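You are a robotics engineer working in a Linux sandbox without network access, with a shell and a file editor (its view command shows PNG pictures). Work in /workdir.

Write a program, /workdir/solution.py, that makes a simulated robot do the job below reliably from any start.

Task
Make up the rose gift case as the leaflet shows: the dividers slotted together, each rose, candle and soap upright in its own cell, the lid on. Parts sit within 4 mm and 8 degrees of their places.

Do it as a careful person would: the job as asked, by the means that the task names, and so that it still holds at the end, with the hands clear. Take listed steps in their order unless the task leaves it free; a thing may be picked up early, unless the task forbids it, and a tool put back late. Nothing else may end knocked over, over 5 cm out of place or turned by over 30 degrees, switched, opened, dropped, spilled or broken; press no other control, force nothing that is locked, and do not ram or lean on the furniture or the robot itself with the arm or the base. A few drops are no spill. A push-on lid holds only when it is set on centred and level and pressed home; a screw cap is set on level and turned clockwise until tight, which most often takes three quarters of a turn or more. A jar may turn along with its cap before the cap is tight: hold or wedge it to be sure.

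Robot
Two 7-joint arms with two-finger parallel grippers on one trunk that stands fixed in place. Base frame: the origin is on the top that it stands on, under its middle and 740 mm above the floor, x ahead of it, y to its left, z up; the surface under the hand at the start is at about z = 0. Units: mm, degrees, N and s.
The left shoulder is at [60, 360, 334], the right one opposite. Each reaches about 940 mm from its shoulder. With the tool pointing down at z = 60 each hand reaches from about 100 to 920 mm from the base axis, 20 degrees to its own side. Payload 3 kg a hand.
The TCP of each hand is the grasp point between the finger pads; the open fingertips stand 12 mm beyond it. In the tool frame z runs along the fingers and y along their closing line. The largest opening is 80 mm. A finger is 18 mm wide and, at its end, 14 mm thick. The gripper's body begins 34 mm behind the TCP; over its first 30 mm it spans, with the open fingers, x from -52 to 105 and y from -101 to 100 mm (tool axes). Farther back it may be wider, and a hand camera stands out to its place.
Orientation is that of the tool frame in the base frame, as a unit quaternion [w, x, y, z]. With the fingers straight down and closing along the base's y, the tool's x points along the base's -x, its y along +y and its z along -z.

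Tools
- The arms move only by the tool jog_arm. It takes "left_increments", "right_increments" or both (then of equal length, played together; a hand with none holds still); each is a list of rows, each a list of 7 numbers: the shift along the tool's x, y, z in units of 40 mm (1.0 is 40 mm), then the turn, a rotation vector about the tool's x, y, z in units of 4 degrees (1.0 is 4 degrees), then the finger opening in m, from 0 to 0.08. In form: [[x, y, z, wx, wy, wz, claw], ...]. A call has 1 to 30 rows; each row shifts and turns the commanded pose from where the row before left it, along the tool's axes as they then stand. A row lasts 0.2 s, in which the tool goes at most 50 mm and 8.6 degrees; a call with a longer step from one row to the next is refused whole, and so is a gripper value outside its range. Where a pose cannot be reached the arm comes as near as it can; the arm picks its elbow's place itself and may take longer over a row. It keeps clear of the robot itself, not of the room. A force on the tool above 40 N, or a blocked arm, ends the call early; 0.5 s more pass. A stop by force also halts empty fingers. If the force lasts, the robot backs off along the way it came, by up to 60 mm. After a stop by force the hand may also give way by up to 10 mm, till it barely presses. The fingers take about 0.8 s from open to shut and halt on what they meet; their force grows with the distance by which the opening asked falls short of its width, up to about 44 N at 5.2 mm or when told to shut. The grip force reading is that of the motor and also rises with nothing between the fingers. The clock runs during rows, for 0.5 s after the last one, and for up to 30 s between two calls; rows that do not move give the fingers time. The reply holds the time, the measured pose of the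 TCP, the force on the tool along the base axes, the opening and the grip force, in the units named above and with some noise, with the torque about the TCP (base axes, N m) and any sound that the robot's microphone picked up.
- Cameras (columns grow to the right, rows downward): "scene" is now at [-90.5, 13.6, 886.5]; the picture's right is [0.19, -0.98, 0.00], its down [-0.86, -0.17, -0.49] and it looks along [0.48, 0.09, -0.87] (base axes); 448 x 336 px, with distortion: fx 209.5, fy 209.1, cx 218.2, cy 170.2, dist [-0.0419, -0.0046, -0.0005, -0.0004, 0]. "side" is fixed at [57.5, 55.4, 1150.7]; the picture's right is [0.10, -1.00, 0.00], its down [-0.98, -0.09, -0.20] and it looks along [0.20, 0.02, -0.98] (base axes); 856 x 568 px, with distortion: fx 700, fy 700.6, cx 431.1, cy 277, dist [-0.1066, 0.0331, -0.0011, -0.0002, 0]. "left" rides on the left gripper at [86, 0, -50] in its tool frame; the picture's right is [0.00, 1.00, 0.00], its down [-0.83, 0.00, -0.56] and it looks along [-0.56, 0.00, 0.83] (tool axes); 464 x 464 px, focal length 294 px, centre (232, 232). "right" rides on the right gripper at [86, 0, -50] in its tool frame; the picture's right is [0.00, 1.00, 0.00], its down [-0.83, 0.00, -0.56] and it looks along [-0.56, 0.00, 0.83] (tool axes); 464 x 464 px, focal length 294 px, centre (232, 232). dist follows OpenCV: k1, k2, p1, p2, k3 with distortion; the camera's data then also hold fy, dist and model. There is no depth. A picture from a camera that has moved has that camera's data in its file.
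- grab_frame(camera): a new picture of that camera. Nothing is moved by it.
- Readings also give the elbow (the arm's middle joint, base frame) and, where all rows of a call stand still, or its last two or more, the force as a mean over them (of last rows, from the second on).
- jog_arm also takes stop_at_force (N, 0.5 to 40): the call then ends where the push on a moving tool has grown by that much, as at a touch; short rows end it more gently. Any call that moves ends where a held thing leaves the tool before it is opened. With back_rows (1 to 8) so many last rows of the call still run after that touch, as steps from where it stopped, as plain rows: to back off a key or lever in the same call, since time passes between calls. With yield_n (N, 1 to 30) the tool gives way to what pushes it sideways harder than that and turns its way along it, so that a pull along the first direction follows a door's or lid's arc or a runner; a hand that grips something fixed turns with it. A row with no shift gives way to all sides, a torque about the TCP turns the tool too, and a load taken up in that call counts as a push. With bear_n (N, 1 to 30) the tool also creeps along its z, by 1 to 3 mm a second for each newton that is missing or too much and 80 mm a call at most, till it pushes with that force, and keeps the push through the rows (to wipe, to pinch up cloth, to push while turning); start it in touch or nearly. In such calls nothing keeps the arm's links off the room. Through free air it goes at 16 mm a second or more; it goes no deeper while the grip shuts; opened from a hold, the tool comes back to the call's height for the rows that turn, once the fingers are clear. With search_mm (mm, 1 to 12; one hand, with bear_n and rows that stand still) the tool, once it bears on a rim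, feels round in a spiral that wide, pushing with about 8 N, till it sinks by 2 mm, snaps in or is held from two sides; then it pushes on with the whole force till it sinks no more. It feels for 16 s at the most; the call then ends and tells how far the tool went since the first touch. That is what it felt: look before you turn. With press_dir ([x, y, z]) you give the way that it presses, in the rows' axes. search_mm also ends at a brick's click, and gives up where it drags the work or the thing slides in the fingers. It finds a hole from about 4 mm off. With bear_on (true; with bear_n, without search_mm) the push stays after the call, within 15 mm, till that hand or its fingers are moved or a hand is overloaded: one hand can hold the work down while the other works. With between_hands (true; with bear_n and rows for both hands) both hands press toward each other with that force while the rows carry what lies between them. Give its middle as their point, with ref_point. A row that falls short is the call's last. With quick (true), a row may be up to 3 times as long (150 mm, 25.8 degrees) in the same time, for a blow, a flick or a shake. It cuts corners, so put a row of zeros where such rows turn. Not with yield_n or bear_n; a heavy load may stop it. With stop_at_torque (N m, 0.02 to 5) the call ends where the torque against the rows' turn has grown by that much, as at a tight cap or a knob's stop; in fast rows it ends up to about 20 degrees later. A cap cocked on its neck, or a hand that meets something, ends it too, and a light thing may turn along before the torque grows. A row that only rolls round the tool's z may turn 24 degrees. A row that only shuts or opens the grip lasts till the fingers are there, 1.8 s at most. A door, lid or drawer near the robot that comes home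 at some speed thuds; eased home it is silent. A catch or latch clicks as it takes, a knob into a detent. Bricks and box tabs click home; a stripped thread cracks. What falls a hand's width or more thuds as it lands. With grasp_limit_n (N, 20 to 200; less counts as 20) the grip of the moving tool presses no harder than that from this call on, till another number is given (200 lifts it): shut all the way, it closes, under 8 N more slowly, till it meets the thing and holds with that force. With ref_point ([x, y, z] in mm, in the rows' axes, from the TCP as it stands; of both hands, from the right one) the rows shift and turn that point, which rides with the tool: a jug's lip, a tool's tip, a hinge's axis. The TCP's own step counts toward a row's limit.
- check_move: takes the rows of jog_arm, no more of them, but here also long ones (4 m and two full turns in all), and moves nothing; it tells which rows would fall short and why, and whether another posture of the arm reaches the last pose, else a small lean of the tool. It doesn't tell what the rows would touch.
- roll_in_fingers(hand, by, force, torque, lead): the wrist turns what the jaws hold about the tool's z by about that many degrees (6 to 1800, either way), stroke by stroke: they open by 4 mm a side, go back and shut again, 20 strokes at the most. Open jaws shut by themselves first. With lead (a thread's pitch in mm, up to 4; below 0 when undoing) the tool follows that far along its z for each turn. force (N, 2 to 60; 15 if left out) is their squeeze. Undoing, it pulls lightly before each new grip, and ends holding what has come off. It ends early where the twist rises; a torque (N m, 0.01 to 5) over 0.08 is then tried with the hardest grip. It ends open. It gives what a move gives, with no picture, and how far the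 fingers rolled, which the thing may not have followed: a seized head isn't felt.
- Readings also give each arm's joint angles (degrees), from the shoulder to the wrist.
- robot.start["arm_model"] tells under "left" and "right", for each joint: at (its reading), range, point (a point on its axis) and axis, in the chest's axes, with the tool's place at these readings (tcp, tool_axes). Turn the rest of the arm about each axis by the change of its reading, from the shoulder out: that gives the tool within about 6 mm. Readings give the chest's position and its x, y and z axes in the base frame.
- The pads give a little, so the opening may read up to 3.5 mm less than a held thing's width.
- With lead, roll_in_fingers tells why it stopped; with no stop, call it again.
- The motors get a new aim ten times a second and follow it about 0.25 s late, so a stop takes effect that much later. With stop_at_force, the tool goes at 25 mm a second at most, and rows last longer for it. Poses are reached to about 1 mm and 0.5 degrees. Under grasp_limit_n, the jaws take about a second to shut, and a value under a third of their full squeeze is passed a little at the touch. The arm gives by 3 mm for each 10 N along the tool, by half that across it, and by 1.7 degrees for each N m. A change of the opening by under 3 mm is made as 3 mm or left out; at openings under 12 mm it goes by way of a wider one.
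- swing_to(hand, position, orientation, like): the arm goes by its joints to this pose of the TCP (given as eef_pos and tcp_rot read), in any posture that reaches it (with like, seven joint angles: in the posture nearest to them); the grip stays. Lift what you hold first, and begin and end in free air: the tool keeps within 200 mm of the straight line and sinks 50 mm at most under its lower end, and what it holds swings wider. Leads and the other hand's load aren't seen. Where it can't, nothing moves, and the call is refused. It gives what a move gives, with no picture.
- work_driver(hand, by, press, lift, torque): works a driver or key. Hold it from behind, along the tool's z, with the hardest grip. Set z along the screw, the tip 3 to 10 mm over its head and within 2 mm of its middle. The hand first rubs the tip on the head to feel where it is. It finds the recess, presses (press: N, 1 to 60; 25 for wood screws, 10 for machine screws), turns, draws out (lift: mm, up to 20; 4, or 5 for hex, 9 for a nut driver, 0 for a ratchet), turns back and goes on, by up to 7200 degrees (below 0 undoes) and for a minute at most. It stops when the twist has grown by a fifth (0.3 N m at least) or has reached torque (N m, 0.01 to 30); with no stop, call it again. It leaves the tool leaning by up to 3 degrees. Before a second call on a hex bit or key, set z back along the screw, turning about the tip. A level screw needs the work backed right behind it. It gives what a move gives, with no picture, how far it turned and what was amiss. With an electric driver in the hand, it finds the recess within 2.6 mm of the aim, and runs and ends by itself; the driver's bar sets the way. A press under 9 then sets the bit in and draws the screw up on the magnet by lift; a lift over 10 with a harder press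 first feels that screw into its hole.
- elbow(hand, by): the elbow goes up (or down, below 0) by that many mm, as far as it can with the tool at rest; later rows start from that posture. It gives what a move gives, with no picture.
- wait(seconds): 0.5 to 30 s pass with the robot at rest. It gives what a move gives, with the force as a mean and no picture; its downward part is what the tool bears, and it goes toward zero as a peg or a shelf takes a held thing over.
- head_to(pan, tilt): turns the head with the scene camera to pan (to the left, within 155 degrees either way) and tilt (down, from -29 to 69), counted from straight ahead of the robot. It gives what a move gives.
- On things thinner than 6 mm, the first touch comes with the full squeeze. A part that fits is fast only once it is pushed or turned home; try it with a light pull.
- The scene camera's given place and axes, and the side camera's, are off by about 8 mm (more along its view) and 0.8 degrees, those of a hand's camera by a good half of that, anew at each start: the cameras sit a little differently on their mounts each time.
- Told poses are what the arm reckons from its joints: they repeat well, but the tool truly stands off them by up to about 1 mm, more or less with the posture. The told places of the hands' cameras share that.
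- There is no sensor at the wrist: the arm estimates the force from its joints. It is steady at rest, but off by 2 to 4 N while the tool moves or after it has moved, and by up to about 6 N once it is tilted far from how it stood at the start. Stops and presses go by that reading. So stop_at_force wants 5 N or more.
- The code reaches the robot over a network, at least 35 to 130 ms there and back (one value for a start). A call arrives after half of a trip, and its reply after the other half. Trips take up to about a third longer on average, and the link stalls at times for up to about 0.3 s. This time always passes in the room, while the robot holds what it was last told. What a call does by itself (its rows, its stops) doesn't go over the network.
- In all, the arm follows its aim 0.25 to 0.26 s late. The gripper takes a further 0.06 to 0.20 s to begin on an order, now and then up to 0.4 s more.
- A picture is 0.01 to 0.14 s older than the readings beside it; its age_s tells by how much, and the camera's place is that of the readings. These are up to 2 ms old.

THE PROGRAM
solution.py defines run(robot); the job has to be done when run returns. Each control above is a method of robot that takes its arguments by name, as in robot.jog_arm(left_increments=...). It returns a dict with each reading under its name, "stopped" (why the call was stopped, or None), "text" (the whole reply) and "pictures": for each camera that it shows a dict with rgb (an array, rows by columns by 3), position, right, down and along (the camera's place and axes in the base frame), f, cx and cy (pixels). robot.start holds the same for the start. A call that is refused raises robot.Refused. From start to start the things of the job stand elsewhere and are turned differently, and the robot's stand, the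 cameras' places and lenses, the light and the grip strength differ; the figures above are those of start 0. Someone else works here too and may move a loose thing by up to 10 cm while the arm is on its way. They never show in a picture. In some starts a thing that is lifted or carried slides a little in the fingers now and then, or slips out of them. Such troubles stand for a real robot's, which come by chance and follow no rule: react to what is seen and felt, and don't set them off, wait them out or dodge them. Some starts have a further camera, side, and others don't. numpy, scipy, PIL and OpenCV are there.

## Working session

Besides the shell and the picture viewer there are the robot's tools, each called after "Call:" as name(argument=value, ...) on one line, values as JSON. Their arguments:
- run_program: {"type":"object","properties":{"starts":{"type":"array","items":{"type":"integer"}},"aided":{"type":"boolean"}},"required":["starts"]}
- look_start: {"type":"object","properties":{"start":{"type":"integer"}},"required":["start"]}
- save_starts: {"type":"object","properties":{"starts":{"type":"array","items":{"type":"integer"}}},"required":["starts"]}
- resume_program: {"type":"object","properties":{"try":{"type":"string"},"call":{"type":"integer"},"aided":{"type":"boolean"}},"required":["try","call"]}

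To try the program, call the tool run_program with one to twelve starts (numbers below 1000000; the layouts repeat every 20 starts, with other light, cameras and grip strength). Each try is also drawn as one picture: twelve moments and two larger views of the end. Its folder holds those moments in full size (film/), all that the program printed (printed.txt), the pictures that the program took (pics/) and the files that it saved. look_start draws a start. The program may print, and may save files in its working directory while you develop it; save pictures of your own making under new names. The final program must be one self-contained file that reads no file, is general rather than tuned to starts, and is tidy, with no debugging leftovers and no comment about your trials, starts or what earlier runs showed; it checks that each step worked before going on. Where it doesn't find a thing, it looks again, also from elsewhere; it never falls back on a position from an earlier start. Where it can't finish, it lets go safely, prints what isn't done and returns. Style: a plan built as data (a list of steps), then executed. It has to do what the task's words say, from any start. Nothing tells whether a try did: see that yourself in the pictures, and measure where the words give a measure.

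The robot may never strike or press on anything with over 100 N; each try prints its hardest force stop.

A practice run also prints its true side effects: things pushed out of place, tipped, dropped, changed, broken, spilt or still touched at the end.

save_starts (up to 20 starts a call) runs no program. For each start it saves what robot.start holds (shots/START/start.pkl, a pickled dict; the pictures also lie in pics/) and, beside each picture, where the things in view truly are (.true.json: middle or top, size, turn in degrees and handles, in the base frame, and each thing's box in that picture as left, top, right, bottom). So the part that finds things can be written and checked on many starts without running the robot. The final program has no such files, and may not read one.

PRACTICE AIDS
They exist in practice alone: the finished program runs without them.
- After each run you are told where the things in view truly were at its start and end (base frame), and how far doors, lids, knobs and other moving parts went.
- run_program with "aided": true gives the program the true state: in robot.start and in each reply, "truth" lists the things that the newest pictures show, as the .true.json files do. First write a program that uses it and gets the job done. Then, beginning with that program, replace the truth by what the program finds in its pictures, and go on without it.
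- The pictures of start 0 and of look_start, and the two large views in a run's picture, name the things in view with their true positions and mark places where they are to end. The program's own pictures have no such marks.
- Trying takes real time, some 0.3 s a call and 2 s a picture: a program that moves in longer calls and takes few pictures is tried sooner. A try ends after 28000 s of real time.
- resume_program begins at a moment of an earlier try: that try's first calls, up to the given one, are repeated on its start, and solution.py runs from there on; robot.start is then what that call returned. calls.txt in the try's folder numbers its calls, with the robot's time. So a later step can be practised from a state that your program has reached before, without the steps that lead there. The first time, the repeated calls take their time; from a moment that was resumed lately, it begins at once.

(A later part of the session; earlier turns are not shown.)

```bash
cd /workdir; cat build.sh; wc -l src/*; cat src/a_geom.py src/b_motion.py
```

```text
# sh build.sh [experiment.py] [RUN STATE]
cd /workdir; cat src/a_geom.py src/b_motion.py src/c_parts.py src/d_vision.py src/d2_fallen.py src/e_scene.py src/f_job.py > final.py; cat final.py src/z_dev.py $1 > solution.py
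if [ -n "$2" ]; then python3 - $2 $3 <<'P'
import pickle,zlib,base64,sys
d=pickle.load(open(f'runs/{sys.argv[1]}/data.pkl','rb'))['states'][int(sys.argv[2])]
open('solution.py','a').write('\nRESUME=%r\n'%base64.b64encode(zlib.compress(pickle.dumps(d))).decode());print('call',d['call'])
P
fi
python3 -c "import ast;ast.parse(open('solution.py').read())"
   273 src/a_geom.py
   391 src/b_motion.py
    77 src/c_parts.py
    74 src/collect.py
   161 src/d2_fallen.py
   583 src/d_vision.py
   323 src/e_scene.py
   680 src/f_job.py
    27 src/probe.py
    76 src/z_dev.py
  2665 total
"""Makes up the rose gift case with two arms, seeing through the cameras on their hands.

Lengths are in mm. Angles are in degrees unless a name or a comment says otherwise.
A pose is a 4 x 4 matrix in the base frame.
"""
from contextlib import suppress
from copy import copy
from dataclasses import dataclass, replace
from itertools import permutations, product, repeat

import cv2
import numpy as np
from scipy.spatial import cKDTree
from scipy.spatial.transform import Rotation

UP = np.array([0.0, 0.0, 1.0])
CAMERA = np.array([86.0, 0.0, -50.0])  # in the tool's frame


class Trouble(Exception):
    """A step did not work out; it may be tried again after a new look."""


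# ---------------------------------------------------------------- geometry

def turn(axis, degrees):
    """Rotation matrices about a coordinate axis (0, 1 or 2), for one angle or an array of them."""
    angle = np.radians(degrees)
    i, j = (axis + 1) % 3, (axis + 2) % 3
    rot = np.zeros(np.shape(angle) + (3, 3))
    rot[..., axis, axis] = 1
    rot[..., i, i] = rot[..., j, j] = np.cos(angle)
    rot[..., j, i] = np.sin(angle)
    rot[..., i, j] = -np.sin(angle)
    return rot


def pose(position=(0, 0, 0), rot=np.eye(3)):
    """A pose, or an array of poses from arrays of positions and rotations."""
    result = np.tile(np.eye(4), np.broadcast_shapes(np.shape(position)[:-1], np.shape(rot)[:-2]) + (1, 1))
    result[..., :3, :3], result[..., :3, 3] = rot, position
    return result


def small_pose(six):
    """A pose from a shift and a rotation vector in degrees."""
    return pose(six[:3], cv2.Rodrigues(np.radians(np.asarray(six[3:6], float)))[0])


def about(point, change):
    """A change of pose, or an array of them, made about a point instead of the origin."""
    return pose(point) @ change @ pose(np.negative(point))


def inverse(frame):
    return pose(-frame[:3, :3].T @ frame[:3, 3], frame[:3, :3].T)


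def carry(frame, points):
    """Points given in a frame, as seen from outside it."""
    return np.asarray(points, float) @ frame[:3, :3].T + frame[:3, 3]


def shifted(frame, by):
    return pose(frame[:3, 3] + by, frame[:3, :3])


def rotation_vector(rot):
    return Rotation.from_matrix(rot).as_rotvec(degrees=True)


def difference(a, b):
    """The distance and the angle between two poses."""
    return norm(a[:3, 3] - b[:3, 3]), norm(rotation_vector(a[:3, :3].T @ b[:3, :3]))


def between(a, b, share):
    rot = small_pose([0, 0, 0, *share * rotation_vector(a[:3, :3].T @ b[:3, :3])])[:3, :3]
    return pose(a[:3, 3] + share * (b[:3, 3] - a[:3, 3]), a[:3, :3] @ rot)


def norm(vectors):
    return np.sqrt(np.sum(np.square(vectors), axis=-1))


def unit(vectors):
    return vectors / np.maximum(norm(vectors), 1e-9)[..., None]


def bearing(vector):
    return np.degrees(np.arctan2(vector[1], vector[0]))


def yaw_of(frame):
    return bearing(frame[:3, 0])


def tilt_of(frame):
    return np.degrees(np.arccos(np.clip(frame[2, 2], -1, 1)))


def wrap(degrees, period=360):
    return (degrees + period / 2) % period - period / 2


def pointing_down(yaw, pitch=0.0):
    """The tool pointing down, its camera facing `yaw`; a pitch above 0 raises the camera's side."""
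    return turn(2, yaw) @ np.diag([-1.0, 1.0, -1.0]) @ turn(1, pitch)


def facing(eye, target, yaw):
    """The tool's pose with its camera at `eye`, turned toward `yaw`, and `target` in sight clear of the fingers."""
    sight = unit(np.subtract(target, eye))
    across = turn(2, yaw)[:, 1]
    across = unit(across - (across @ sight) * sight)
    rot = np.c_[np.cross(across, sight), across, sight] @ turn(1, 24)
    return pose(eye - rot @ CAMERA, rot)


def line_points(start, end, spacing):
    return np.linspace(start, end, int(np.ceil(norm(np.subtract(end, start)) / spacing)) + 1)


def corners(half, z=0.0):
    """The corners of a level rectangle, counter-clockwise."""
    return np.array([(half[0] * i, half[1] * j, z) for i, j in ((1, -1), (1, 1), (-1, 1), (-1, -1))], float)


def ring_points(half, z, spacing):
    ends = corners(half, z)
    return np.vstack([line_points(ends[k - 1], ends[k], spacing)[1:] for k in range(4)])


def sheet_points(half, z, spacing):
    xs, ys = (line_points([-h], [h], spacing)[:, 0] for h in half)
    return np.array([(x, y, z) for x in xs for y in ys])


def as_balls(points, radius=0.0):
    points = np.atleast_2d(points)
    return np.c_[points, np.broadcast_to(radius, len(points))]


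def box_gaps(boxes, points):
    """The distance of each point from the nearest of some boxes, given by their opposite corners."""
    excess = np.abs(points[..., None, :] - boxes.mean(1)) - (boxes[:, 1] - boxes[:, 0]) / 2
    return (norm(np.maximum(excess, 0)) + np.minimum(excess.max(-1), 0)).min(-1)


def boxes_around(points, size=60.0):
    """Boxes of at most about that size that together hold some points."""
    cells = np.unique((points - points.min(0)) // size, axis=0, return_inverse=True)[1].ravel()
    return np.array([(points[cells == k].min(0), points[cells == k].max(0)) for k in range(cells.max() + 1)])


def box_corners(boxes):
    picks = np.array(list(product((0, 1), repeat=3)))
    return np.asarray(boxes)[:, picks, np.arange(3)].reshape(-1, 3)


# ---------------------------------------------------------------- the shape of the robot

LINKS = [(0, 0, 0), (0, 0, -90), (0, 316, 90), (82.5, 0, 90), (-82.5, 384, -90), (0, 0, 90), (88, 0, 90)]
WRIST_TO_TCP = 207.0
LINK_BALLS = [  # link (0 is the foot, seen from the shoulder), middle in that link, radius
    (0, 0, 0, -314, 72), (0, 0, 0, -260, 63), (0, 0, 0, -205, 57), (0, -75, 0, -285, 75),
    (1, 0, -75, 0, 58), (1, 0, -30, 0, 60), (1, 0, -35, -65, 60), (1, 0, -10, -120, 58), (1, 0, 0, -165, 56),
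    (2, 0, 0, 30, 60), (2, 0, 0, 75, 58), (2, 0, -65, 35, 60), (2, 0, -120, 10, 58), (2, 0, -170, 0, 56),
    (3, 0, 0, -100, 57), (3, 25, 20, -55, 55), (3, 82, 62, 0, 53), (3, 82, 20, 0, 53),
    (4, 0, 0, 20, 53), (4, 0, 0, 62, 53), (4, -45, 45, 25, 55), (4, -82, 95, 0, 57),
    (5, 0, 0, -225, 56), (5, 0, 35, -180, 48), (5, 0, 70, -130, 38), (5, 0, 85, -75, 40),
    (5, 0, 82, 0, 50), (5, 0, 35, 0, 48),
    (6, 0, 0, 10, 48), (6, 45, 10, 0, 48), (6, 88, 38, 0, 46), (6, 88, -10, 0, 46),
    (7, 0, 0, 75, 46),
]
BALL_LINK = np.array([ball[0] for ball in LINK_BALLS])
BALL_MIDDLE = np.array([ball[1:4] for ball in LINK_BALLS], float)
BALL_RADIUS = np.array([ball[4] for ball in LINK_BALLS], float)
HAND_BOXES = np.array([  # body, camera and back plate, by opposite corners in the tool frame
    ((-24, -98, -50), (24, 98, -34)), ((-30, -102, -60), (30, 102, -42)), ((-33, -103, -135), (33, 103, -60)),
    ((33, -20, -105), (115, 20, -52)), ((-52, -25, -90), (-33, 25, -46))], float)
FINGERTIP = 12.0
MAST = as_balls(line_points((0, 0, 0), (-90, 0, 900), 60), 70)
COLUMNS = np.vstack([as_balls(line_points((60, y, 70), (60, y, 330), 45), 98) for y in (-360, 360)])  # barred to hands


def finger_boxes(opening):
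    half = opening / 2
    one = np.array([((-9, half, -8), (9, half + 14, FINGERTIP)), ((-11, half + 3, -20), (11, half + 19, -8)),
                    ((-11, half + 8, -34), (11, half + 26, -20))], float)
    return np.vstack([one, np.sort(one * [1, -1, 1], axis=1)])


class Chain:
    """The kinematics of one arm. A posture is its seven joint readings."""

    def __init__(self, model, chest):
        self.sign = np.sign(model['axis'][0][2])
        self.shoulder = np.add(chest, model['point'][0])
        self.low, self.high = np.array(model['range'], float).T

    def frames(self, postures):
        """Axes and origins of the foot, the seven links and the tool."""
        s = self.sign
        angles = np.atleast_2d(postures) * [s, 1, s, -1, s, -1, s] + [0, 0, 0, 0, 0, 180, 180]
        rots = [np.tile(np.eye(3), (len(angles), 1, 1))]
        origins = [np.tile(self.shoulder, (len(angles), 1))]
        for (across, along, twist), angle in zip(LINKS, angles.T):
            origins.append(origins[-1] + rots[-1] @ (turn(0, twist) @ [across, 0, along]))
            rots.append(rots[-1] @ turn(0, twist) @ turn(2, angle))
        origins.append(origins[-1] + WRIST_TO_TCP * rots[-1][:, :, 2])
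        return np.stack(rots + rots[-1:], 1), np.stack(origins, 1)

    def tool(self, posture):
        rots, origins = self.frames(posture)
        return pose(origins[0, -1], rots[0, -1])

    def balls(self, rots, origins):
        return origins[:, BALL_LINK] + np.einsum('nbij,bj->nbi', rots[:, BALL_LINK], BALL_MIDDLE)

    def room_in_joints(self, postures):
        return np.minimum(postures - self.low, self.high - postures).min(-1)

    def postures(self, tool, step=5.0):
        """All postures that reach a pose, with the last joint taken in steps."""
        s = self.sign
        last = np.arange(self.low[6] + 3, self.high[6] - 2, step)
        rot6 = tool[:3, :3] @ turn(2, -s * last - 180) @ turn(0, -90)
        wrist = tool[:3, 3] - WRIST_TO_TCP * tool[:3, 2] - LINKS[6][0] * rot6[:, :, 0]
        back6 = np.einsum('nji,nj->ni', rot6, self.shoulder - wrist)
        bend, upper, fore = LINKS[3][0], LINKS[2][1], LINKS[4][1]
        a, b = np.hypot(bend, upper), np.hypot(bend, fore)
        cosine = (a * a + b * b - norm(back6) ** 2) / (2 * a * b)
        q4 = np.degrees(np.arccos(np.clip(cosine, -1, 1)) - np.pi
                        - np.arctan2(bend, upper) - np.arctan2(bend, fore))
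        back4 = turn(2, -q4) @ np.array([-bend, -upper, 0]) - [-bend, fore, 0]
        sine = back6[:, 2] / back4[:, 0]
        valid = (np.abs(cosine) < 1) & (np.abs(sine) < 1)
        first = np.degrees(np.arcsin(np.clip(sine, -1, 1)))
        found = []
        for q5, side in product((first, 180 - first), (1, -1)):
            q6 = np.degrees(np.arctan2(back4[:, 1], back4[:, 0] * np.cos(np.radians(q5)))
                            - np.arctan2(back6[:, 1], back6[:, 0]))
            forearm = turn(0, 90) @ turn(2, q4) @ turn(0, -90) @ turn(2, q5) @ turn(0, 90) @ turn(2, q6)
            rot3 = rot6 @ forearm.transpose(0, 2, 1)
            q1 = np.degrees(np.arctan2(side * rot3[:, 1, 2], side * rot3[:, 0, 2]))
            q2 = np.degrees(side * np.arccos(np.clip(rot3[:, 2, 2], -1, 1)))
            q3 = np.degrees(np.arctan2(side * rot3[:, 2, 1], -side * rot3[:, 2, 0]))
            found.append(np.stack([s * q1, q2, s * q3, -q4, s * wrap(q5), wrap(110 - q6) + 70, last], 1)[valid])
        found = np.vstack(found)
        return found[self.room_in_joints(found) > 2]

    def follow(self, posture, tools):
        """The postures along a list of nearby poses, each by the least change; None if one is out of reach."""
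        signs = np.array([self.sign, 1, self.sign, -1, self.sign, -1, self.sign])
        posture, result = np.array(posture, float), []
        for tool in tools:
            for _ in range(8):
                rots, origins = (each[0] for each in self.frames(posture))
                error = np.r_[(tool[:3, 3] - origins[-1]) / 300,
                              cv2.Rodrigues(tool[:3, :3] @ rots[-1].T)[0].ravel()]
                if norm(error) < 2e-3:
                    break
                axes = rots[1:8, :, 2] * signs[:, None]
                jacobian = np.c_[np.cross(axes, origins[-1] - origins[1:8]) / 300, axes].T
                room = np.minimum(posture - self.low, self.high - posture)
                weighted = jacobian * np.clip(room / 15, 0.02, 1)
                change = weighted.T @ np.linalg.solve(weighted @ jacobian.T + 1e-4 * np.eye(6), error)
                posture = np.clip(posture + np.degrees(change), self.low + 1, self.high - 1)
            else:
                return None
            result.append(posture)
        return np.array(result)


# ---------------------------------------------------------------- moving an arm

ROW_SECONDS, ROW_SHIFT, ROW_TURN, ROWS_A_CALL = 0.2, 40.0, 4.0, 30
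NO_POINTS, NO_BALLS, NO_BOXES = np.zeros((0, 3)), np.zeros((0, 4)), np.zeros((0, 2, 3))


class Stopped(Trouble):
    """The robot ended a move early."""


class Touched(Stopped):
    """The robot ended a move at a force."""


class Lost(Stopped):
    """What the hand held has slipped out of it."""


@dataclass
class Option:
    """One way to do something: poses to pass in straight moves, and how good that is."""
    score: float
    way: list
    thing: object = None  # what is picked up there,
    hold: np.ndarray = None  # the tool's pose in that thing's frame,
    spin: float = 0.0  # and by how much the thing is turned on its place
    posture: np.ndarray = None


def best_first(options):
    return sorted(options, key=lambda option: -option.score)


class Clutter:
    """What an arm has to keep clear of: some points, and the sides of the box that it has to stay in."""

    def __init__(self, points, room):
        self.points, self.room = points, room
        self.tree = cKDTree(points)

    def gaps_to_room(self, points):
        return np.minimum(points - self.room[0], self.room[1] - points).min(-1)

    def gap_to_boxes(self, tool, boxes, enough=30.0):
        ends = carry(tool, box_corners(boxes))
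        near = self.points[((self.points > ends.min(0) - enough) & (self.points < ends.max(0) + enough)).all(1)]
        return box_gaps(boxes, carry(inverse(tool), near)).min(initial=min(enough, self.gaps_to_room(ends).min()))

    def let_through(self, options, opening, gap):
        """Those options that leave the hand a gap, the best first; more room counts in their favour."""
        boxes, passed = np.vstack([HAND_BOXES, finger_boxes(opening)]), []
        for option in options:
            room = min(self.gap_to_boxes(tool, boxes) for tool in option.way)
            if room >= gap:
                passed.append(replace(option, score=option.score + 2 * min(room, 10)))
        return best_first(passed)

    def gaps_to_balls(self, middles, radii):
        gaps = np.minimum(self.gaps_to_room(middles), self.tree.query(middles, distance_upper_bound=130)[0])
        return (gaps - radii).min(-1)


class Arm:
    """One arm with its hand: what it last read, where it is told to be, and how it gets elsewhere."""

    def __init__(self, robot, name):
        self.robot, self.name = robot, name
< truncated lines 364-391 >
...=0.5))
        return View(self.robot.grab_frame(camera=self.name)['pictures'][self.name], self)

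    def boxes(self, opening=None):
        return np.vstack([HAND_BOXES, finger_boxes(self.width if opening is None else opening), self.load])

    def body(self):
        """The whole arm as balls, for the other one to keep clear of."""
        links = as_balls(self.chain.balls(*self.chain.frames(self.posture))[0], BALL_RADIUS)
        hand = [(0, -65, -75), (0, 0, -75), (0, 65, -75), (75, 0, -75), (0, -30, -20), (0, 30, -20)]
        return np.vstack([links, as_balls(carry(self.tool, hand), 55)])

    # ---- clearance

    def own_gaps(self, postures, clutter):
        """For each posture, the least gap of the links from anything and of the hand from the robot."""
        rots, origins = self.chain.frames(postures)
        middles = self.chain.balls(rots, origins)
        inner, outer, moving = BALL_LINK <= 2, BALL_LINK >= 5, BALL_LINK >= 2
        gaps = (norm(middles[:, inner, None] - middles[:, None, outer])
                - BALL_RADIUS[inner, None] - BALL_RADIUS[outer]).min((1, 2))
        foreign = np.vstack([self.neighbour, MAST])
        gaps = np.minimum(gaps, (norm(middles[:, moving, None] - foreign[:, :3])
                                 - BALL_RADIUS[moving, None] - foreign[:, 3]).min((1, 2)) - 10)
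        gaps = np.minimum(gaps, clutter.gaps_to_balls(middles[:, moving], BALL_RADIUS[moving]) - 5)
        foreign = np.vstack([foreign, COLUMNS])
        around = np.concatenate([middles[:, inner], np.tile(foreign[:, :3], (len(middles), 1, 1))], 1)
        local = np.einsum('nbi,nij->nbj', around - origins[:, -1:], rots[:, -1])
        hand = box_gaps(np.vstack([HAND_BOXES[1:], finger_boxes(80)[[0, 3]], self.load]), local)
        gaps = np.minimum(gaps, (hand - np.r_[BALL_RADIUS[inner], foreign[:, 3]]).min(1))
        forearm = np.einsum('nbi,nij->nbj', middles[:, BALL_LINK == 5] - origins[:, -1:], rots[:, -1])
        return np.minimum(gaps, (box_gaps(HAND_BOXES[2:4], forearm) - BALL_RADIUS[BALL_LINK == 5]).min(1) + 15)

    def ease(self, postures, clutter):
        """How comfortable each posture is, by its gaps and by the room left in the joints; under 0 is unfit."""
        gaps, room = self.own_gaps(postures, clutter), self.chain.room_in_joints(postures)
        return np.minimum(np.minimum(gaps, 45), 3 * (room - 2))

    def is_clear(self, postures, clutter, margin):
        """Whether a way keeps a margin; near its ends it need not be wider than it is there."""
        own = self.own_gaps(postures, clutter)
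        if own.min() < min(10, own[0] - 2, own[-1] - 2):
            return False
        rots, origins = self.chain.frames(postures)
        boxes = self.boxes()
        gaps = np.array([clutter.gap_to_boxes(pose(origin, rot), boxes)
                         for origin, rot in zip(origins[:, -1], rots[:, -1])])
        return gaps.min() >= min(margin, gaps[0] - 2, gaps[-1] - 2)

    # ---- straight moves

    def rows(self, goals, speed, turn_speed=38.0):
        """Rows of jog_arm from the present aim through some poses, slowing down at the last."""
        rows, at = [], self.aim
        for goal in goals:
            distance, angle = difference(at, goal)
            count = int(np.ceil(max(distance / speed, angle / turn_speed) / ROW_SECONDS + 1e-6))
            shares = list(np.arange(1, count + 1) / count)
            if goal is goals[-1] and max(distance / 10, angle / 3) > count:
                shares.insert(-1, 1 - 0.2 / count)
            origin = at
            for share in shares:
                to = between(origin, goal, share)
                step = inverse(at) @ to
                rows.append([*step[:3, 3] / ROW_SHIFT, *rotation_vector(step[:3, :3]) / ROW_TURN,
                             self.opening / 1000])
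                at = to
        return [[float(value) for value in row] for row in rows]

    def jog(self, rows, **options):
        for first in range(0, len(rows), ROWS_A_CALL):
            reply = self.robot.jog_arm(**{self.name + '_increments': rows[first:first + ROWS_A_CALL]}, **options)
            self.take_in(reply)

    def move(self, *goals, speed=120.0, **options):
        """Takes the tool through some poses in straight lines."""
        self.jog(self.rows(goals, speed), **options)
        distance, angle = difference(self.tool, goals[-1])
        self.aim = goals[-1]
        if distance > 6 or angle > 3:
            self.aim = self.tool
            raise Trouble(f'the {self.name} arm fell short by {distance:.0f} mm and {angle:.0f} degrees')

    def settle(self, goal, within=0.45):
        """Corrects the aim until the tool stands at a pose as exactly as it will."""
        for _ in range(3):
            distance, angle = difference(self.tool, goal)
            if distance < within and angle < within / 2:
                break
            self.move(goal @ inverse(self.tool) @ self.aim, speed=40.0)

    def feel(self, by, force, speed=20.0):
        """Shifts the tool until it touches something; returns how much of the way was left."""
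        goal = shifted(self.tool, by)
        try:
            self.move(shifted(self.aim, by), speed=speed, stop_at_force=force)
        except Touched:
            return (goal[:3, 3] - self.tool[:3, 3]) @ unit(by)
        return 0.0

    def can_move(self, *goals):
        rows = self.rows(goals, speed=2000.0, turn_speed=400.0)
        reply = self.robot.check_move(**{self.name + '_increments': rows})
        return 'fall short' not in reply['text']

    def grip(self, opening, **options):
        self.opening = float(np.clip(opening, 0, 80))
        self.jog([[0.0] * 6 + [self.opening / 1000]] * 2, **options)

    def trace(self, posture, goals):
        """The postures that straight moves through some poses would pass, or None."""
        tools, at = [], self.chain.tool(posture)
        for goal in goals:
            distance, angle = difference(at, goal)
            count = int(max(distance / 25, angle / 8)) + 1
            tools += [between(at, goal, (k + 1) / count) for k in range(count)]
            at = goal
        return self.chain.follow(posture, tools)

    # ---- swings

    def joint_line(self, start, end):
        return np.linspace(start, end, int(np.abs(end - start).max() / 4) + 2)

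    def route(self, goal, clutter, margin):
        """Postures to pass on the way to a posture, or None."""
        start = self.posture

        def clear(*stops):
            line = np.vstack([self.joint_line(a, b) for a, b in zip(stops, stops[1:])])
            return self.is_clear(line, clutter, margin)

        if clear(start, goal):
            return [goal]
        lifted = []
        for posture in (start, goal):
            way = self.trace(posture, [shifted(self.chain.tool(posture), 90 * UP)])
            lifted.append(posture if way is None else way[-1])
        if clear(start, *lifted, goal):
            return lifted + [goal]
        for spread in np.repeat([10, 20, 35, 50], 25):
            via = (lifted[0] + lifted[1]) / 2 + self.random.normal(0, spread, 7)
            via = np.clip(via, self.chain.low + 10, self.chain.high - 10)
            if self.own_gaps(via, clutter)[0] > 25 and self.chain.tool(via)[2, 3] > 120:
                for stops in ([via], [lifted[0], via, lifted[1]]):
                    if clear(start, *stops, goal):
                        return stops + [goal]
        return None

    def swing(self, stops):
        """Goes through some postures, in pieces short enough to leave the robot no other way to choose.

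        Returns whether the robot took them all."""
        for stop in stops:
            line = self.joint_line(self.posture, stop)
            points = self.chain.frames(line)[1][:, -1]
            first = 0
            while first < len(line) - 1 and np.abs(line[-1] - line[first]).max() > 1:
                last = first + 1
                while last < len(line) - 1 and last - first < 40 and self.is_direct(points[first:last + 2]):
                    last += 1
                while not self.swing_once(line[last]):
                    last = (first + last) // 2
                    if last == first:
                        return False
                first = last
        return True

    @staticmethod
    def is_direct(points):
        chord = np.linspace(points[0], points[-1], len(points))
        return norm(points - chord).max() < 130 and points[:, 2].min() > chord[:, 2].min() - 25

    def swing_once(self, posture):
        goal = self.chain.tool(posture)
        x, y, z, w = Rotation.from_matrix(goal[:3, :3]).as_quat()
        try:
            reply = self.robot.swing_to(hand=self.name, position=goal[:3, 3].tolist(), like=posture.tolist(),
                                        orientation=[float(w), float(x), float(y), float(z)])
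        except self.robot.Refused:
            LOG('  ## from', self.posture.round(), self.tool[:3, 3].round(), 'to', posture.round(), goal[:3, 3].round())
            return False
        self.take_in(reply)
        self.aim = self.tool
        return True

    # ---- getting somewhere

    def stances(self, way, clutter):
        """Postures at the first of some poses from which straight moves get through the rest.

        Returns pairs of a score and a posture, the best first."""
        postures = self.chain.postures(way[-1])
        if not len(postures):
            return []
        ease = self.ease(postures, clutter)
        change = np.abs(postures - self.posture) @ [1, 1, 1, 1, 1, 1, 0.4]
        scores = np.where(ease > 0, ease - 0.03 * change - 0.04 * np.abs(postures[:, [2, 4]]).sum(1), -np.inf)
        found, tried = [], []
        for k in np.argsort(-scores):
            if len(tried) == 4 or not np.isfinite(scores[k]):
                break
            if any(np.abs(postures[k] - other).max() < 25 for other in tried):
                continue
            tried.append(postures[k])
            back = self.trace(postures[k], way[::-1])
            least = -1 if back is None else self.ease(back, clutter).min()
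            if least > 0:
                found.append((scores[k] + min(least - ease[k], 0) - max(20 - least, 0), back[-1]))
        return sorted(found, key=lambda pair: -pair[0])

    def glides(self, posture, way, clutter, margin):
        """Clear routes in straight moves from a posture to a way and through it: their ease and their stops."""
        here, goal = self.chain.tool(posture), way[0]
        heights = max(here[2, 3], goal[2, 3]) + np.array([0, 30, 70])
        leads = [[]] + [[shifted(end, (z - end[2, 3]) * UP) for end in (here, goal)] for z in heights]
        leads.append([self.clear_of_shoulder(between(here, goal, 0.5), heights[1])])
        present = self.ease(posture[None], clutter)[0]
        for lead in leads:
            there = self.trace(posture, lead + [goal])
            rest = None if there is None else self.trace(there[-1], way)
            if rest is not None and self.is_clear(np.vstack([posture, there]), clutter, margin):
                on_the_way, at_the_end = self.ease(there, clutter).min(), self.ease(rest, clutter).min()
                yield at_the_end if on_the_way > present - 3 else min(on_the_way, at_the_end), lead

    def clear_of_shoulder(self, tool, z):
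        """A pose moved to a height, and outward to where the arm is not folded."""
        outward = (tool[:3, 3] - self.chain.shoulder) * (1, 1, 0)
        return shifted(tool, unit(outward) * max(380 - norm(outward), 0) + (z - tool[2, 3]) * UP)

    def glide(self, way, clutter, margin, least):
        """Goes to the first pose of a way in straight moves, if that leaves the arm fit for the rest."""
        for ease, lead in self.glides(self.posture, way, clutter, margin):
            if ease >= least and self.can_move(*lead, *way):
                self.move(*lead, way[0], speed=130 if len(self.load) else 200)
                return True
        return False

    def reach(self, way, clutter, margin=15.0):
        """Goes to the first of some poses, in a posture from which the rest can follow in straight moves.

        Returns whether it found a way there."""
        for unfold in (True, False):
            distance, angle = difference(self.aim, way[0])
            if len(self.load) or distance < 250 and angle < 50:
                if self.glide(way, clutter, margin, least=5 if len(self.load) else 18):
                    return True
            for _, posture in self.stances(way, clutter):
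                stops = self.route(posture, clutter, margin)
                if stops and self.swing(stops) and (len(way) == 1 or self.can_move(*way)):
                    return True
            if self.glide(way, clutter, margin, least=1):
                return True
            if not (unfold and self.glide([self.clear_of_shoulder(self.aim, self.aim[2, 3] + 60)], clutter, 5, -10)):
                return False

    def reach_any(self, options, clutter):
        """Goes to the start of the first option that it finds a way to, and returns that option."""
        for option in options:
            if self.reach(option.way, clutter):
                return option
        raise Trouble(f'the {self.name} arm finds no way')

    def swerve(self, tool):
        """By how much a pose has the camera face away from straight out."""
        return wrap(bearing(-tool[:3, 0]) - bearing(tool[:3, 3] - self.chain.shoulder))

    def rank(self, options, clutter, count=5):
        """The first few of some options that the arm can follow, scored anew, with the postures to begin in."""
        ranked = []
        for option in options:
            stances = self.stances(option.way, clutter)
            if stances:
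                ranked.append(replace(option, score=option.score + stances[0][0], posture=stances[0][1]))
            if len(ranked) == count:
                break
        return best_first(ranked)

    def rank_onward(self, posture, options, clutter, count=4):
        """As `rank`, but favouring what straight moves from a posture lead to."""
        ranked = []
        for option in self.rank(options, clutter, count):
            ease = next(self.glides(posture, option.way, clutter, 10), (-1,))[0]
            ranked.append(replace(option, score=option.score + (ease if ease > 5 else -40)))
        return best_first(ranked)

    def go_look(self, eye, target, clutter, swerve):
        """A picture of a place from some point, with the hand turned about `swerve` from straight out; or None."""
        ahead = bearing(np.subtract(target, self.chain.shoulder)) + swerve
        options = [Option(-0.2 * abs(off) - 0.05 * abs(wrap(ahead + off - bearing(-self.tool[:3, 0]))),
                          [facing(eye, target, ahead + off)]) for off in range(-180, 180, 30)]
        for option in self.rank(clutter.let_through(options, self.width, 18), clutter, count=3):
            if self.reach(option.way, clutter):
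                return self.look()
        return None
```

```bash
cd /workdir; cat src/c_parts.py; cat src/d2_fallen.py
```

```text
# ---------------------------------------------------------------- the parts
# Each part's frame stands in the middle of its foot, with x along its length.

MAT_TOP = 8.0
CASE_INSIDE, CASE_RIM, CASE_FOOT = (90.0, 81.0), (97.2, 88.2), (104.0, 95.0)
CASE_TOP, CASE_FLOOR = 31.0, 5.5
CELL = np.array([61.0, 55.0])
DIVIDERS = {'long divider': 93.0, 'short divider': 84.0}  # half lengths
DIVIDER_HEIGHT, DIVIDER_THICKNESS = 26.0, 3.0
DIVIDER_END = np.array([(-1.3, 0), (0, 3), (0, 23), (-1.3, 26)])  # the corners of an end, along and up
HOLDER_PLACE = 55.0  # a loose divider stands in two blocks, this far from its middle
LID_SIDES, LID_FRAME, LID_TOP = (103.0, 94.0), (101.7, 92.7), 57.0
KNOB_RADIUS, KNOB_TOP = 11.0, 80.0
LEAFLET_HALF, LEAFLET_TOP, LEAFLET_LEAN = 210.0, 265.0, 0.55
ROSE = [(0, 13.3), (11, 15.5), (22, 18.5), (30, 19.6), (36, 19.2), (40.5, 17.4), (43, 14)]
PROFILES = {  # heights and radii of the round parts
    'red rose': np.array(ROSE), 'white rose': np.array(ROSE), 'candle': np.array([(0, 18.2), (38.5, 19.3)]),
    'soap': np.array([(0, 18.5), (2, 20.4), (26, 21.3), (33, 19.7), (38, 15.5)])}
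WAIST = 20.0  # about half the height of each of them


def ground_near(z):
    """The height of a mat or of the table, whichever a foot that is seen at some height stands on."""
    return MAT_TOP if z > 4.5 else 0.0


def circle_points(radius, z, count):
    return carry(pose(z * UP), turn(2, np.arange(count) * 360 / count)[:, :, 0] * radius)


def middle_of(kind):
    return UP * (WAIST if kind in PROFILES else DIVIDER_HEIGHT / 2 if kind in DIVIDERS else 0)


def surface_points(kind):
    """Points that cover a part closely enough for no finger to fit between them."""
    if kind in PROFILES:
        heights, radii = PROFILES[kind].T
        rings = [circle_points(np.interp(z, heights, radii), z, 14) for z in np.linspace(0, heights[-1], 6)]
        return np.vstack(rings + [circle_points(7, z, 4) for z in heights[[0, -1]]])
    if kind in DIVIDERS:
        return np.vstack([ring_points((DIVIDERS[kind], DIVIDER_THICKNESS / 2), z, 7)
                          for z in np.linspace(0, DIVIDER_HEIGHT, 3)])
    if kind == 'holder':
        return np.vstack([sheet_points((12, 7), 9, 5) + (x, 0, 0) for x in (-HOLDER_PLACE, HOLDER_PLACE)])
    if kind == 'case':
        return np.vstack([ring_points(CASE_INSIDE, CASE_TOP, 7), ring_points(CASE_RIM, CASE_TOP, 7),
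                          ring_points(CASE_FOOT, 14, 7), sheet_points(CASE_INSIDE, CASE_FLOOR, 12)])
    if kind == 'lid':
        return np.vstack([sheet_points(LID_SIDES, LID_TOP, 11), circle_points(KNOB_RADIUS, KNOB_TOP, 8)]
                         + [ring_points(LID_SIDES, z, 11) for z in np.linspace(0, LID_TOP, 6)])
    return np.vstack([line_points((z * LEAFLET_LEAN, -LEAFLET_HALF, z), (z * LEAFLET_LEAN, LEAFLET_HALF, z), 13)
                      for z in np.linspace(0, LEAFLET_TOP, 24)])


@dataclass(eq=False)
class Thing:
    kind: str
    frame: np.ndarray
    step: object = None  # the step for which it was set in the case
    fallen: bool = False  # whether it is where it has to be cleared away from

    def middle(self):
        return carry(self.frame, middle_of(self.kind))

    def points(self):
        return carry(self.frame, surface_points(self.kind))

    def solids(self):
        """Convex pieces, each given by points, that cover the thing."""
        if self.kind != 'case':
            return [self.points()]
        rings = [corners(CASE_INSIDE, CASE_FLOOR), corners(CASE_INSIDE, CASE_TOP), corners(CASE_RIM, CASE_TOP),
                 corners(CASE_FOOT, 14), corners(CASE_FOOT, 0)]
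        return [carry(self.frame, np.vstack([ring[[k - 1, k]] for ring in rings])) for k in range(4)]


# ---------------------------------------------------------------- finding a part that has fallen

class Clues:
    """What some pictures show of a kind of part past some solids: its tints, and the edges beside them."""

    def __init__(self, views, kind, hidden):
        self.views, self.images = views, []
        for view in views:
            field = edge_field(np.log(view.rgb + 8), 0.05)
            body, foot = view.mask(*BODY_TINTS[kind]), view.mask(*FOOT_TINTS[kind])
            field *= cv2.dilate(body + foot, np.ones((5, 5), np.uint8))
            layers = np.dstack([field.real, field.imag, body, foot, np.ones_like(body)])
            self.images.append(np.float32(layers * view.clear_of(hidden)[..., None]))

    def at(self, lines):
        """How much an edge runs along some lines, and the body's and the foot's tint there.

        `lines(view)` gives rows of points, their directions, and how well that view ought to show them."""
        total = due = 0
        for view, image in zip(self.views, self.images):
            points, directions, weights = lines(view)
            pixels = view.project(points)
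            across = unit(view.project(points + directions) - pixels) @ [1j, -1]
            values = sample(image, pixels)
            values[..., 1] = ((values[..., 0] - 1j * values[..., 1]) * across ** 2).real
            total, due = total + weights * values[..., 1:], due + weights
        return total[..., :3] / np.maximum(total[..., 3:], 0.7 * np.maximum(due, 0.5))

    def rate(self, pattern, frames):
        """How well a pattern agrees with the pictures in each of some frames."""
        ratings = []
        for some in np.array_split(frames, len(frames) // 2000 + 1):
            found = self.at(lambda view: lines_of(pattern, some, view.eye))
            ratings.append((found * pattern.reshape(-1, *pattern.shape[-2:])[0, :, 6:]).sum((1, 2)))
        return np.concatenate(ratings)

    def climb(self, pattern, frame, spread):
        """The best frame near some frame, with its rating; `spread` is the size of the first steps."""
        random, middle = np.random.default_rng(0), pattern[..., :3].reshape(-1, 3).mean(0) * UP
        for scale in np.geomspace(1, 0.1, 10):
            steps = random.normal(0, scale, (150, 6)) * spread * (random.random((150, 6)) < 0.5)
            turns = Rotation.from_rotvec(steps[:, 3:], degrees=True).as_matrix()
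            frames = np.vstack([[frame], frame @ about(middle, pose(steps[:, :3], turns))])
            ratings = self.rate(pattern, frames)
            frame = frames[ratings.argmax()]
        return ratings.max(), frame


def lines_of(pattern, frames, eye):
    """A pattern's points and directions in some frames, and how well an eye sees each of them.

    A round part has a pattern for each angle of view. Of a divider, what faces away or is seen edge on is hidden."""
    rots = frames[:, :3, :3]
    eyes = np.einsum('nij,ni->nj', rots, eye - frames[:, :3, 3])
    if pattern.ndim == 3:
        sights, weights = unit(eyes - WAIST * UP), 1
        rots = rots @ turn(2, bearing(sights.T))
        pattern = pattern[np.round(np.arccos(sights[:, 2]) / np.pi * (len(pattern) - 1)).astype(int)]
    else:
        sights = unit(eyes - DIVIDER_HEIGHT / 2 * UP)[:, None, 1:]
        sides = np.sign(pattern[:, 1:3] - (0, DIVIDER_HEIGHT / 2))
        weights = np.where(sides[:, 0] == 0, 3 * sights[..., 0] ** 2, 4 * (sights * sides).max(-1) - 0.5)
        weights = np.float32(weights.clip(0, 1))[..., None]
    rots = rots.transpose(0, 2, 1)
    return pattern[..., :3] @ rots + frames[:, None, :3, 3], pattern[..., 3:6] @ rots, weights


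def traits(xs, ys, zs, along=UP, edge=0.0, body=0.0, foot=0.0):
    """Rows of a pattern: a grid of points, the direction of an edge there, and what each clue counts for in all."""
    points = np.array(list(product(xs, ys, zs)), float)
    return np.c_[points, np.tile([*along, *np.divide([edge, body, foot], len(points))], (len(points), 1))]


def divider_pattern(kind):
    half, faces, lengthwise = DIVIDERS[kind], np.array([-0.5, 0.5]) * DIVIDER_THICKNESS, (1, 0, 0)
    slots, slotted, whole = ((CELL[0], (16, 21), (5, 10)) if kind == 'long divider' else (CELL[1], (5, 10), (16, 21)))
    slots = np.add.outer([-slots / 2, slots / 2], faces).ravel()
    return np.vstack([
        traits(np.linspace(5 - half, half - 5, 10), faces, (0, DIVIDER_HEIGHT), lengthwise, edge=0.6),
        traits((-half - 6, half + 6), faces, (0, DIVIDER_HEIGHT), lengthwise, edge=-0.15),
        traits((-half, half), (0,), (6, 13, 20), edge=0.2),
        traits(slots, (0,), slotted, edge=0.2), traits(slots, (0,), whole, edge=-0.1),
        traits((10 - half, -60, -45, -10, 10, 45, 60, half - 10), (0,), (13,), lengthwise, edge=-0.15, body=0.2)])


def straight_edges(view):
    """The long straight edges in a picture, each as the lines of sight to its two ends."""
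    gray = np.uint8(np.clip(80 * np.log(view.rgb + 8).mean(2) - 200, 0, 255))
    ends = np.reshape(cv2.createLineSegmentDetector().detect(gray)[0], (-1, 2, 2))
    ends = ends[norm(ends[:, 0] - ends[:, 1]) > 30]
    return np.insert((ends - view.centre) / view.focal, 2, 1, axis=2) @ view.camera[:3, :3].T


def low_lines(clues, count=30):
    """Frames whose x axes lie along the straight edges, low and about level, that several pictures agree on."""
    lines = []
    for (first, sights), (second, others) in permutations([(view, straight_edges(view)) for view in clues.views], 2):
        normals = np.cross(others[:, 0], others[:, 1])
        depths = normals @ (second.eye - first.eye) / (sights @ normals.T + 1e-9)
        lines.append((first.eye + depths[..., None] * sights[:, :, None]).transpose(0, 2, 1, 3).reshape(-1, 2, 3))
    lines = np.vstack(lines)
    spans = lines[:, 1] - lines[:, 0]
    lines = lines[(np.abs(lines[..., 2] - 35) < 38).all(1) & (np.abs(unit(spans)[:, 2]) < 0.45) & (norm(spans) < 195)]
    if not len(lines):
        raise Trouble('no straight edge is to be seen')
    middles, along, frames = lines.mean(1), unit(lines[:, 1] - lines[:, 0]), []
    points = np.linspace(lines[:, 0], lines[:, 1], 10, axis=1)
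    ratings = clues.at(lambda _: (points, along[:, None], 1))[..., 0].mean(1)
    while not frames or len(frames) < count and ratings.max() > 0.4:
        k = ratings.argmax()
        across = unit(np.cross(UP, along[k]))
        frames.append(pose(middles[k], np.c_[along[k], across, np.cross(along[k], across)]))
        ratings[(norm(np.cross(lines - middles[k], along[k])).max(1) < 3) & (norm(middles - middles[k]) < 90)] = 0
    return frames


def spot_fallen_divider(views, kind, hidden):
    """The rating and the frame of what is most like a divider that may stand, lean or lie anyhow."""
    clues, pattern, guesses = Clues(views, kind, hidden), divider_pattern(kind), []
    around = np.array([pose((shift, 0, 0), turn(0, roll)) @ pose(-z * UP)
                       for shift, roll, z in product(range(-78, 80, 4), range(0, 360, 10), (0, DIVIDER_HEIGHT))])
    for line in low_lines(clues):
        frames = line @ around
        frames = frames[(frames @ (*middle_of(kind), 1))[:, 2] > -2]
        ratings = clues.rate(pattern, frames)
        guesses.append((ratings.max(), frames[ratings.argmax()]))
    turned = about(middle_of(kind), pose(rot=turn(0, np.array([0, 180]))))
    return top_rated([clues.climb(pattern, frame, [2, 1.5, 1.5, 5, 1, 1])
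                      for _, guess in top_rated(guesses)[:6] for frame in guess @ turned])[0]


def top_rated(pairs):
    return sorted(pairs, key=lambda pair: -pair[0])


def round_pattern(kind, angle, count=32):
    """A round part as it shows to an eye on the side of its x axis, at an angle to its z axis."""
    points = np.vstack([circle_points(radius, z, 48) for z, radius in PROFILES[kind]])
    seen = (points - WAIST * UP) @ turn(1, angle)
    flat = np.float32(seen[:, :2] / (220 - seen[:, 2:]))
    hull = np.pad(cv2.convexHull(flat, returnPoints=False).ravel(), (0, 1), 'wrap')
    run = np.r_[0, np.cumsum(norm(np.diff(flat[hull], axis=0)))]
    line = np.array([np.interp(np.linspace(0, run[-1], 3 * count), run, each) for each in points[hull].T]).T
    edge = np.c_[line[1::3], unit(line[2::3] - line[::3]), np.tile([0.8 / count, 0, 0], (count, 1))]
    inside = np.c_[0.7 * line[::6] + 0.3 * WAIST * UP, np.tile([*UP, 0, 0.4 / count, 0.4 / count], (count // 2, 1))]
    band = (9, 13) if kind == 'candle' else (3, 8)
    return np.vstack([edge, inside, traits((np.interp(band[1], *PROFILES[kind].T),), (-6, 0, 6), band, foot=0.25),
                      traits((18,), (-8, 0, 8), (24, 32), foot=-0.25)])


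def spot_fallen_round(views, kind, places, hidden):
    """The rating and the frame of what is most like a round part at some places in or on the case."""
    clues, found = Clues(views, kind, hidden), []
    pattern = np.array([round_pattern(kind, angle) for angle in range(0, 181, 4)])
    for tilt, foot in product((0, 30, 85, 180), (CASE_FLOOR, CASE_TOP, CASE_FLOOR + 2 * WAIST)):
        rots = turn(2, np.arange(0, 360, 30 if 0 < tilt < 180 else 360)) @ turn(0, tilt)
        frames = (pose(places[:, None] + (foot + WAIST) * UP, rots) @ pose(-WAIST * UP)).reshape(-1, 4, 4)
        found.append(clues.climb(pattern, frames[clues.rate(pattern, frames).argmax()], [2.5, 2.5, 2.5, 9, 9, 0]))
    return top_rated(found)[0]
```

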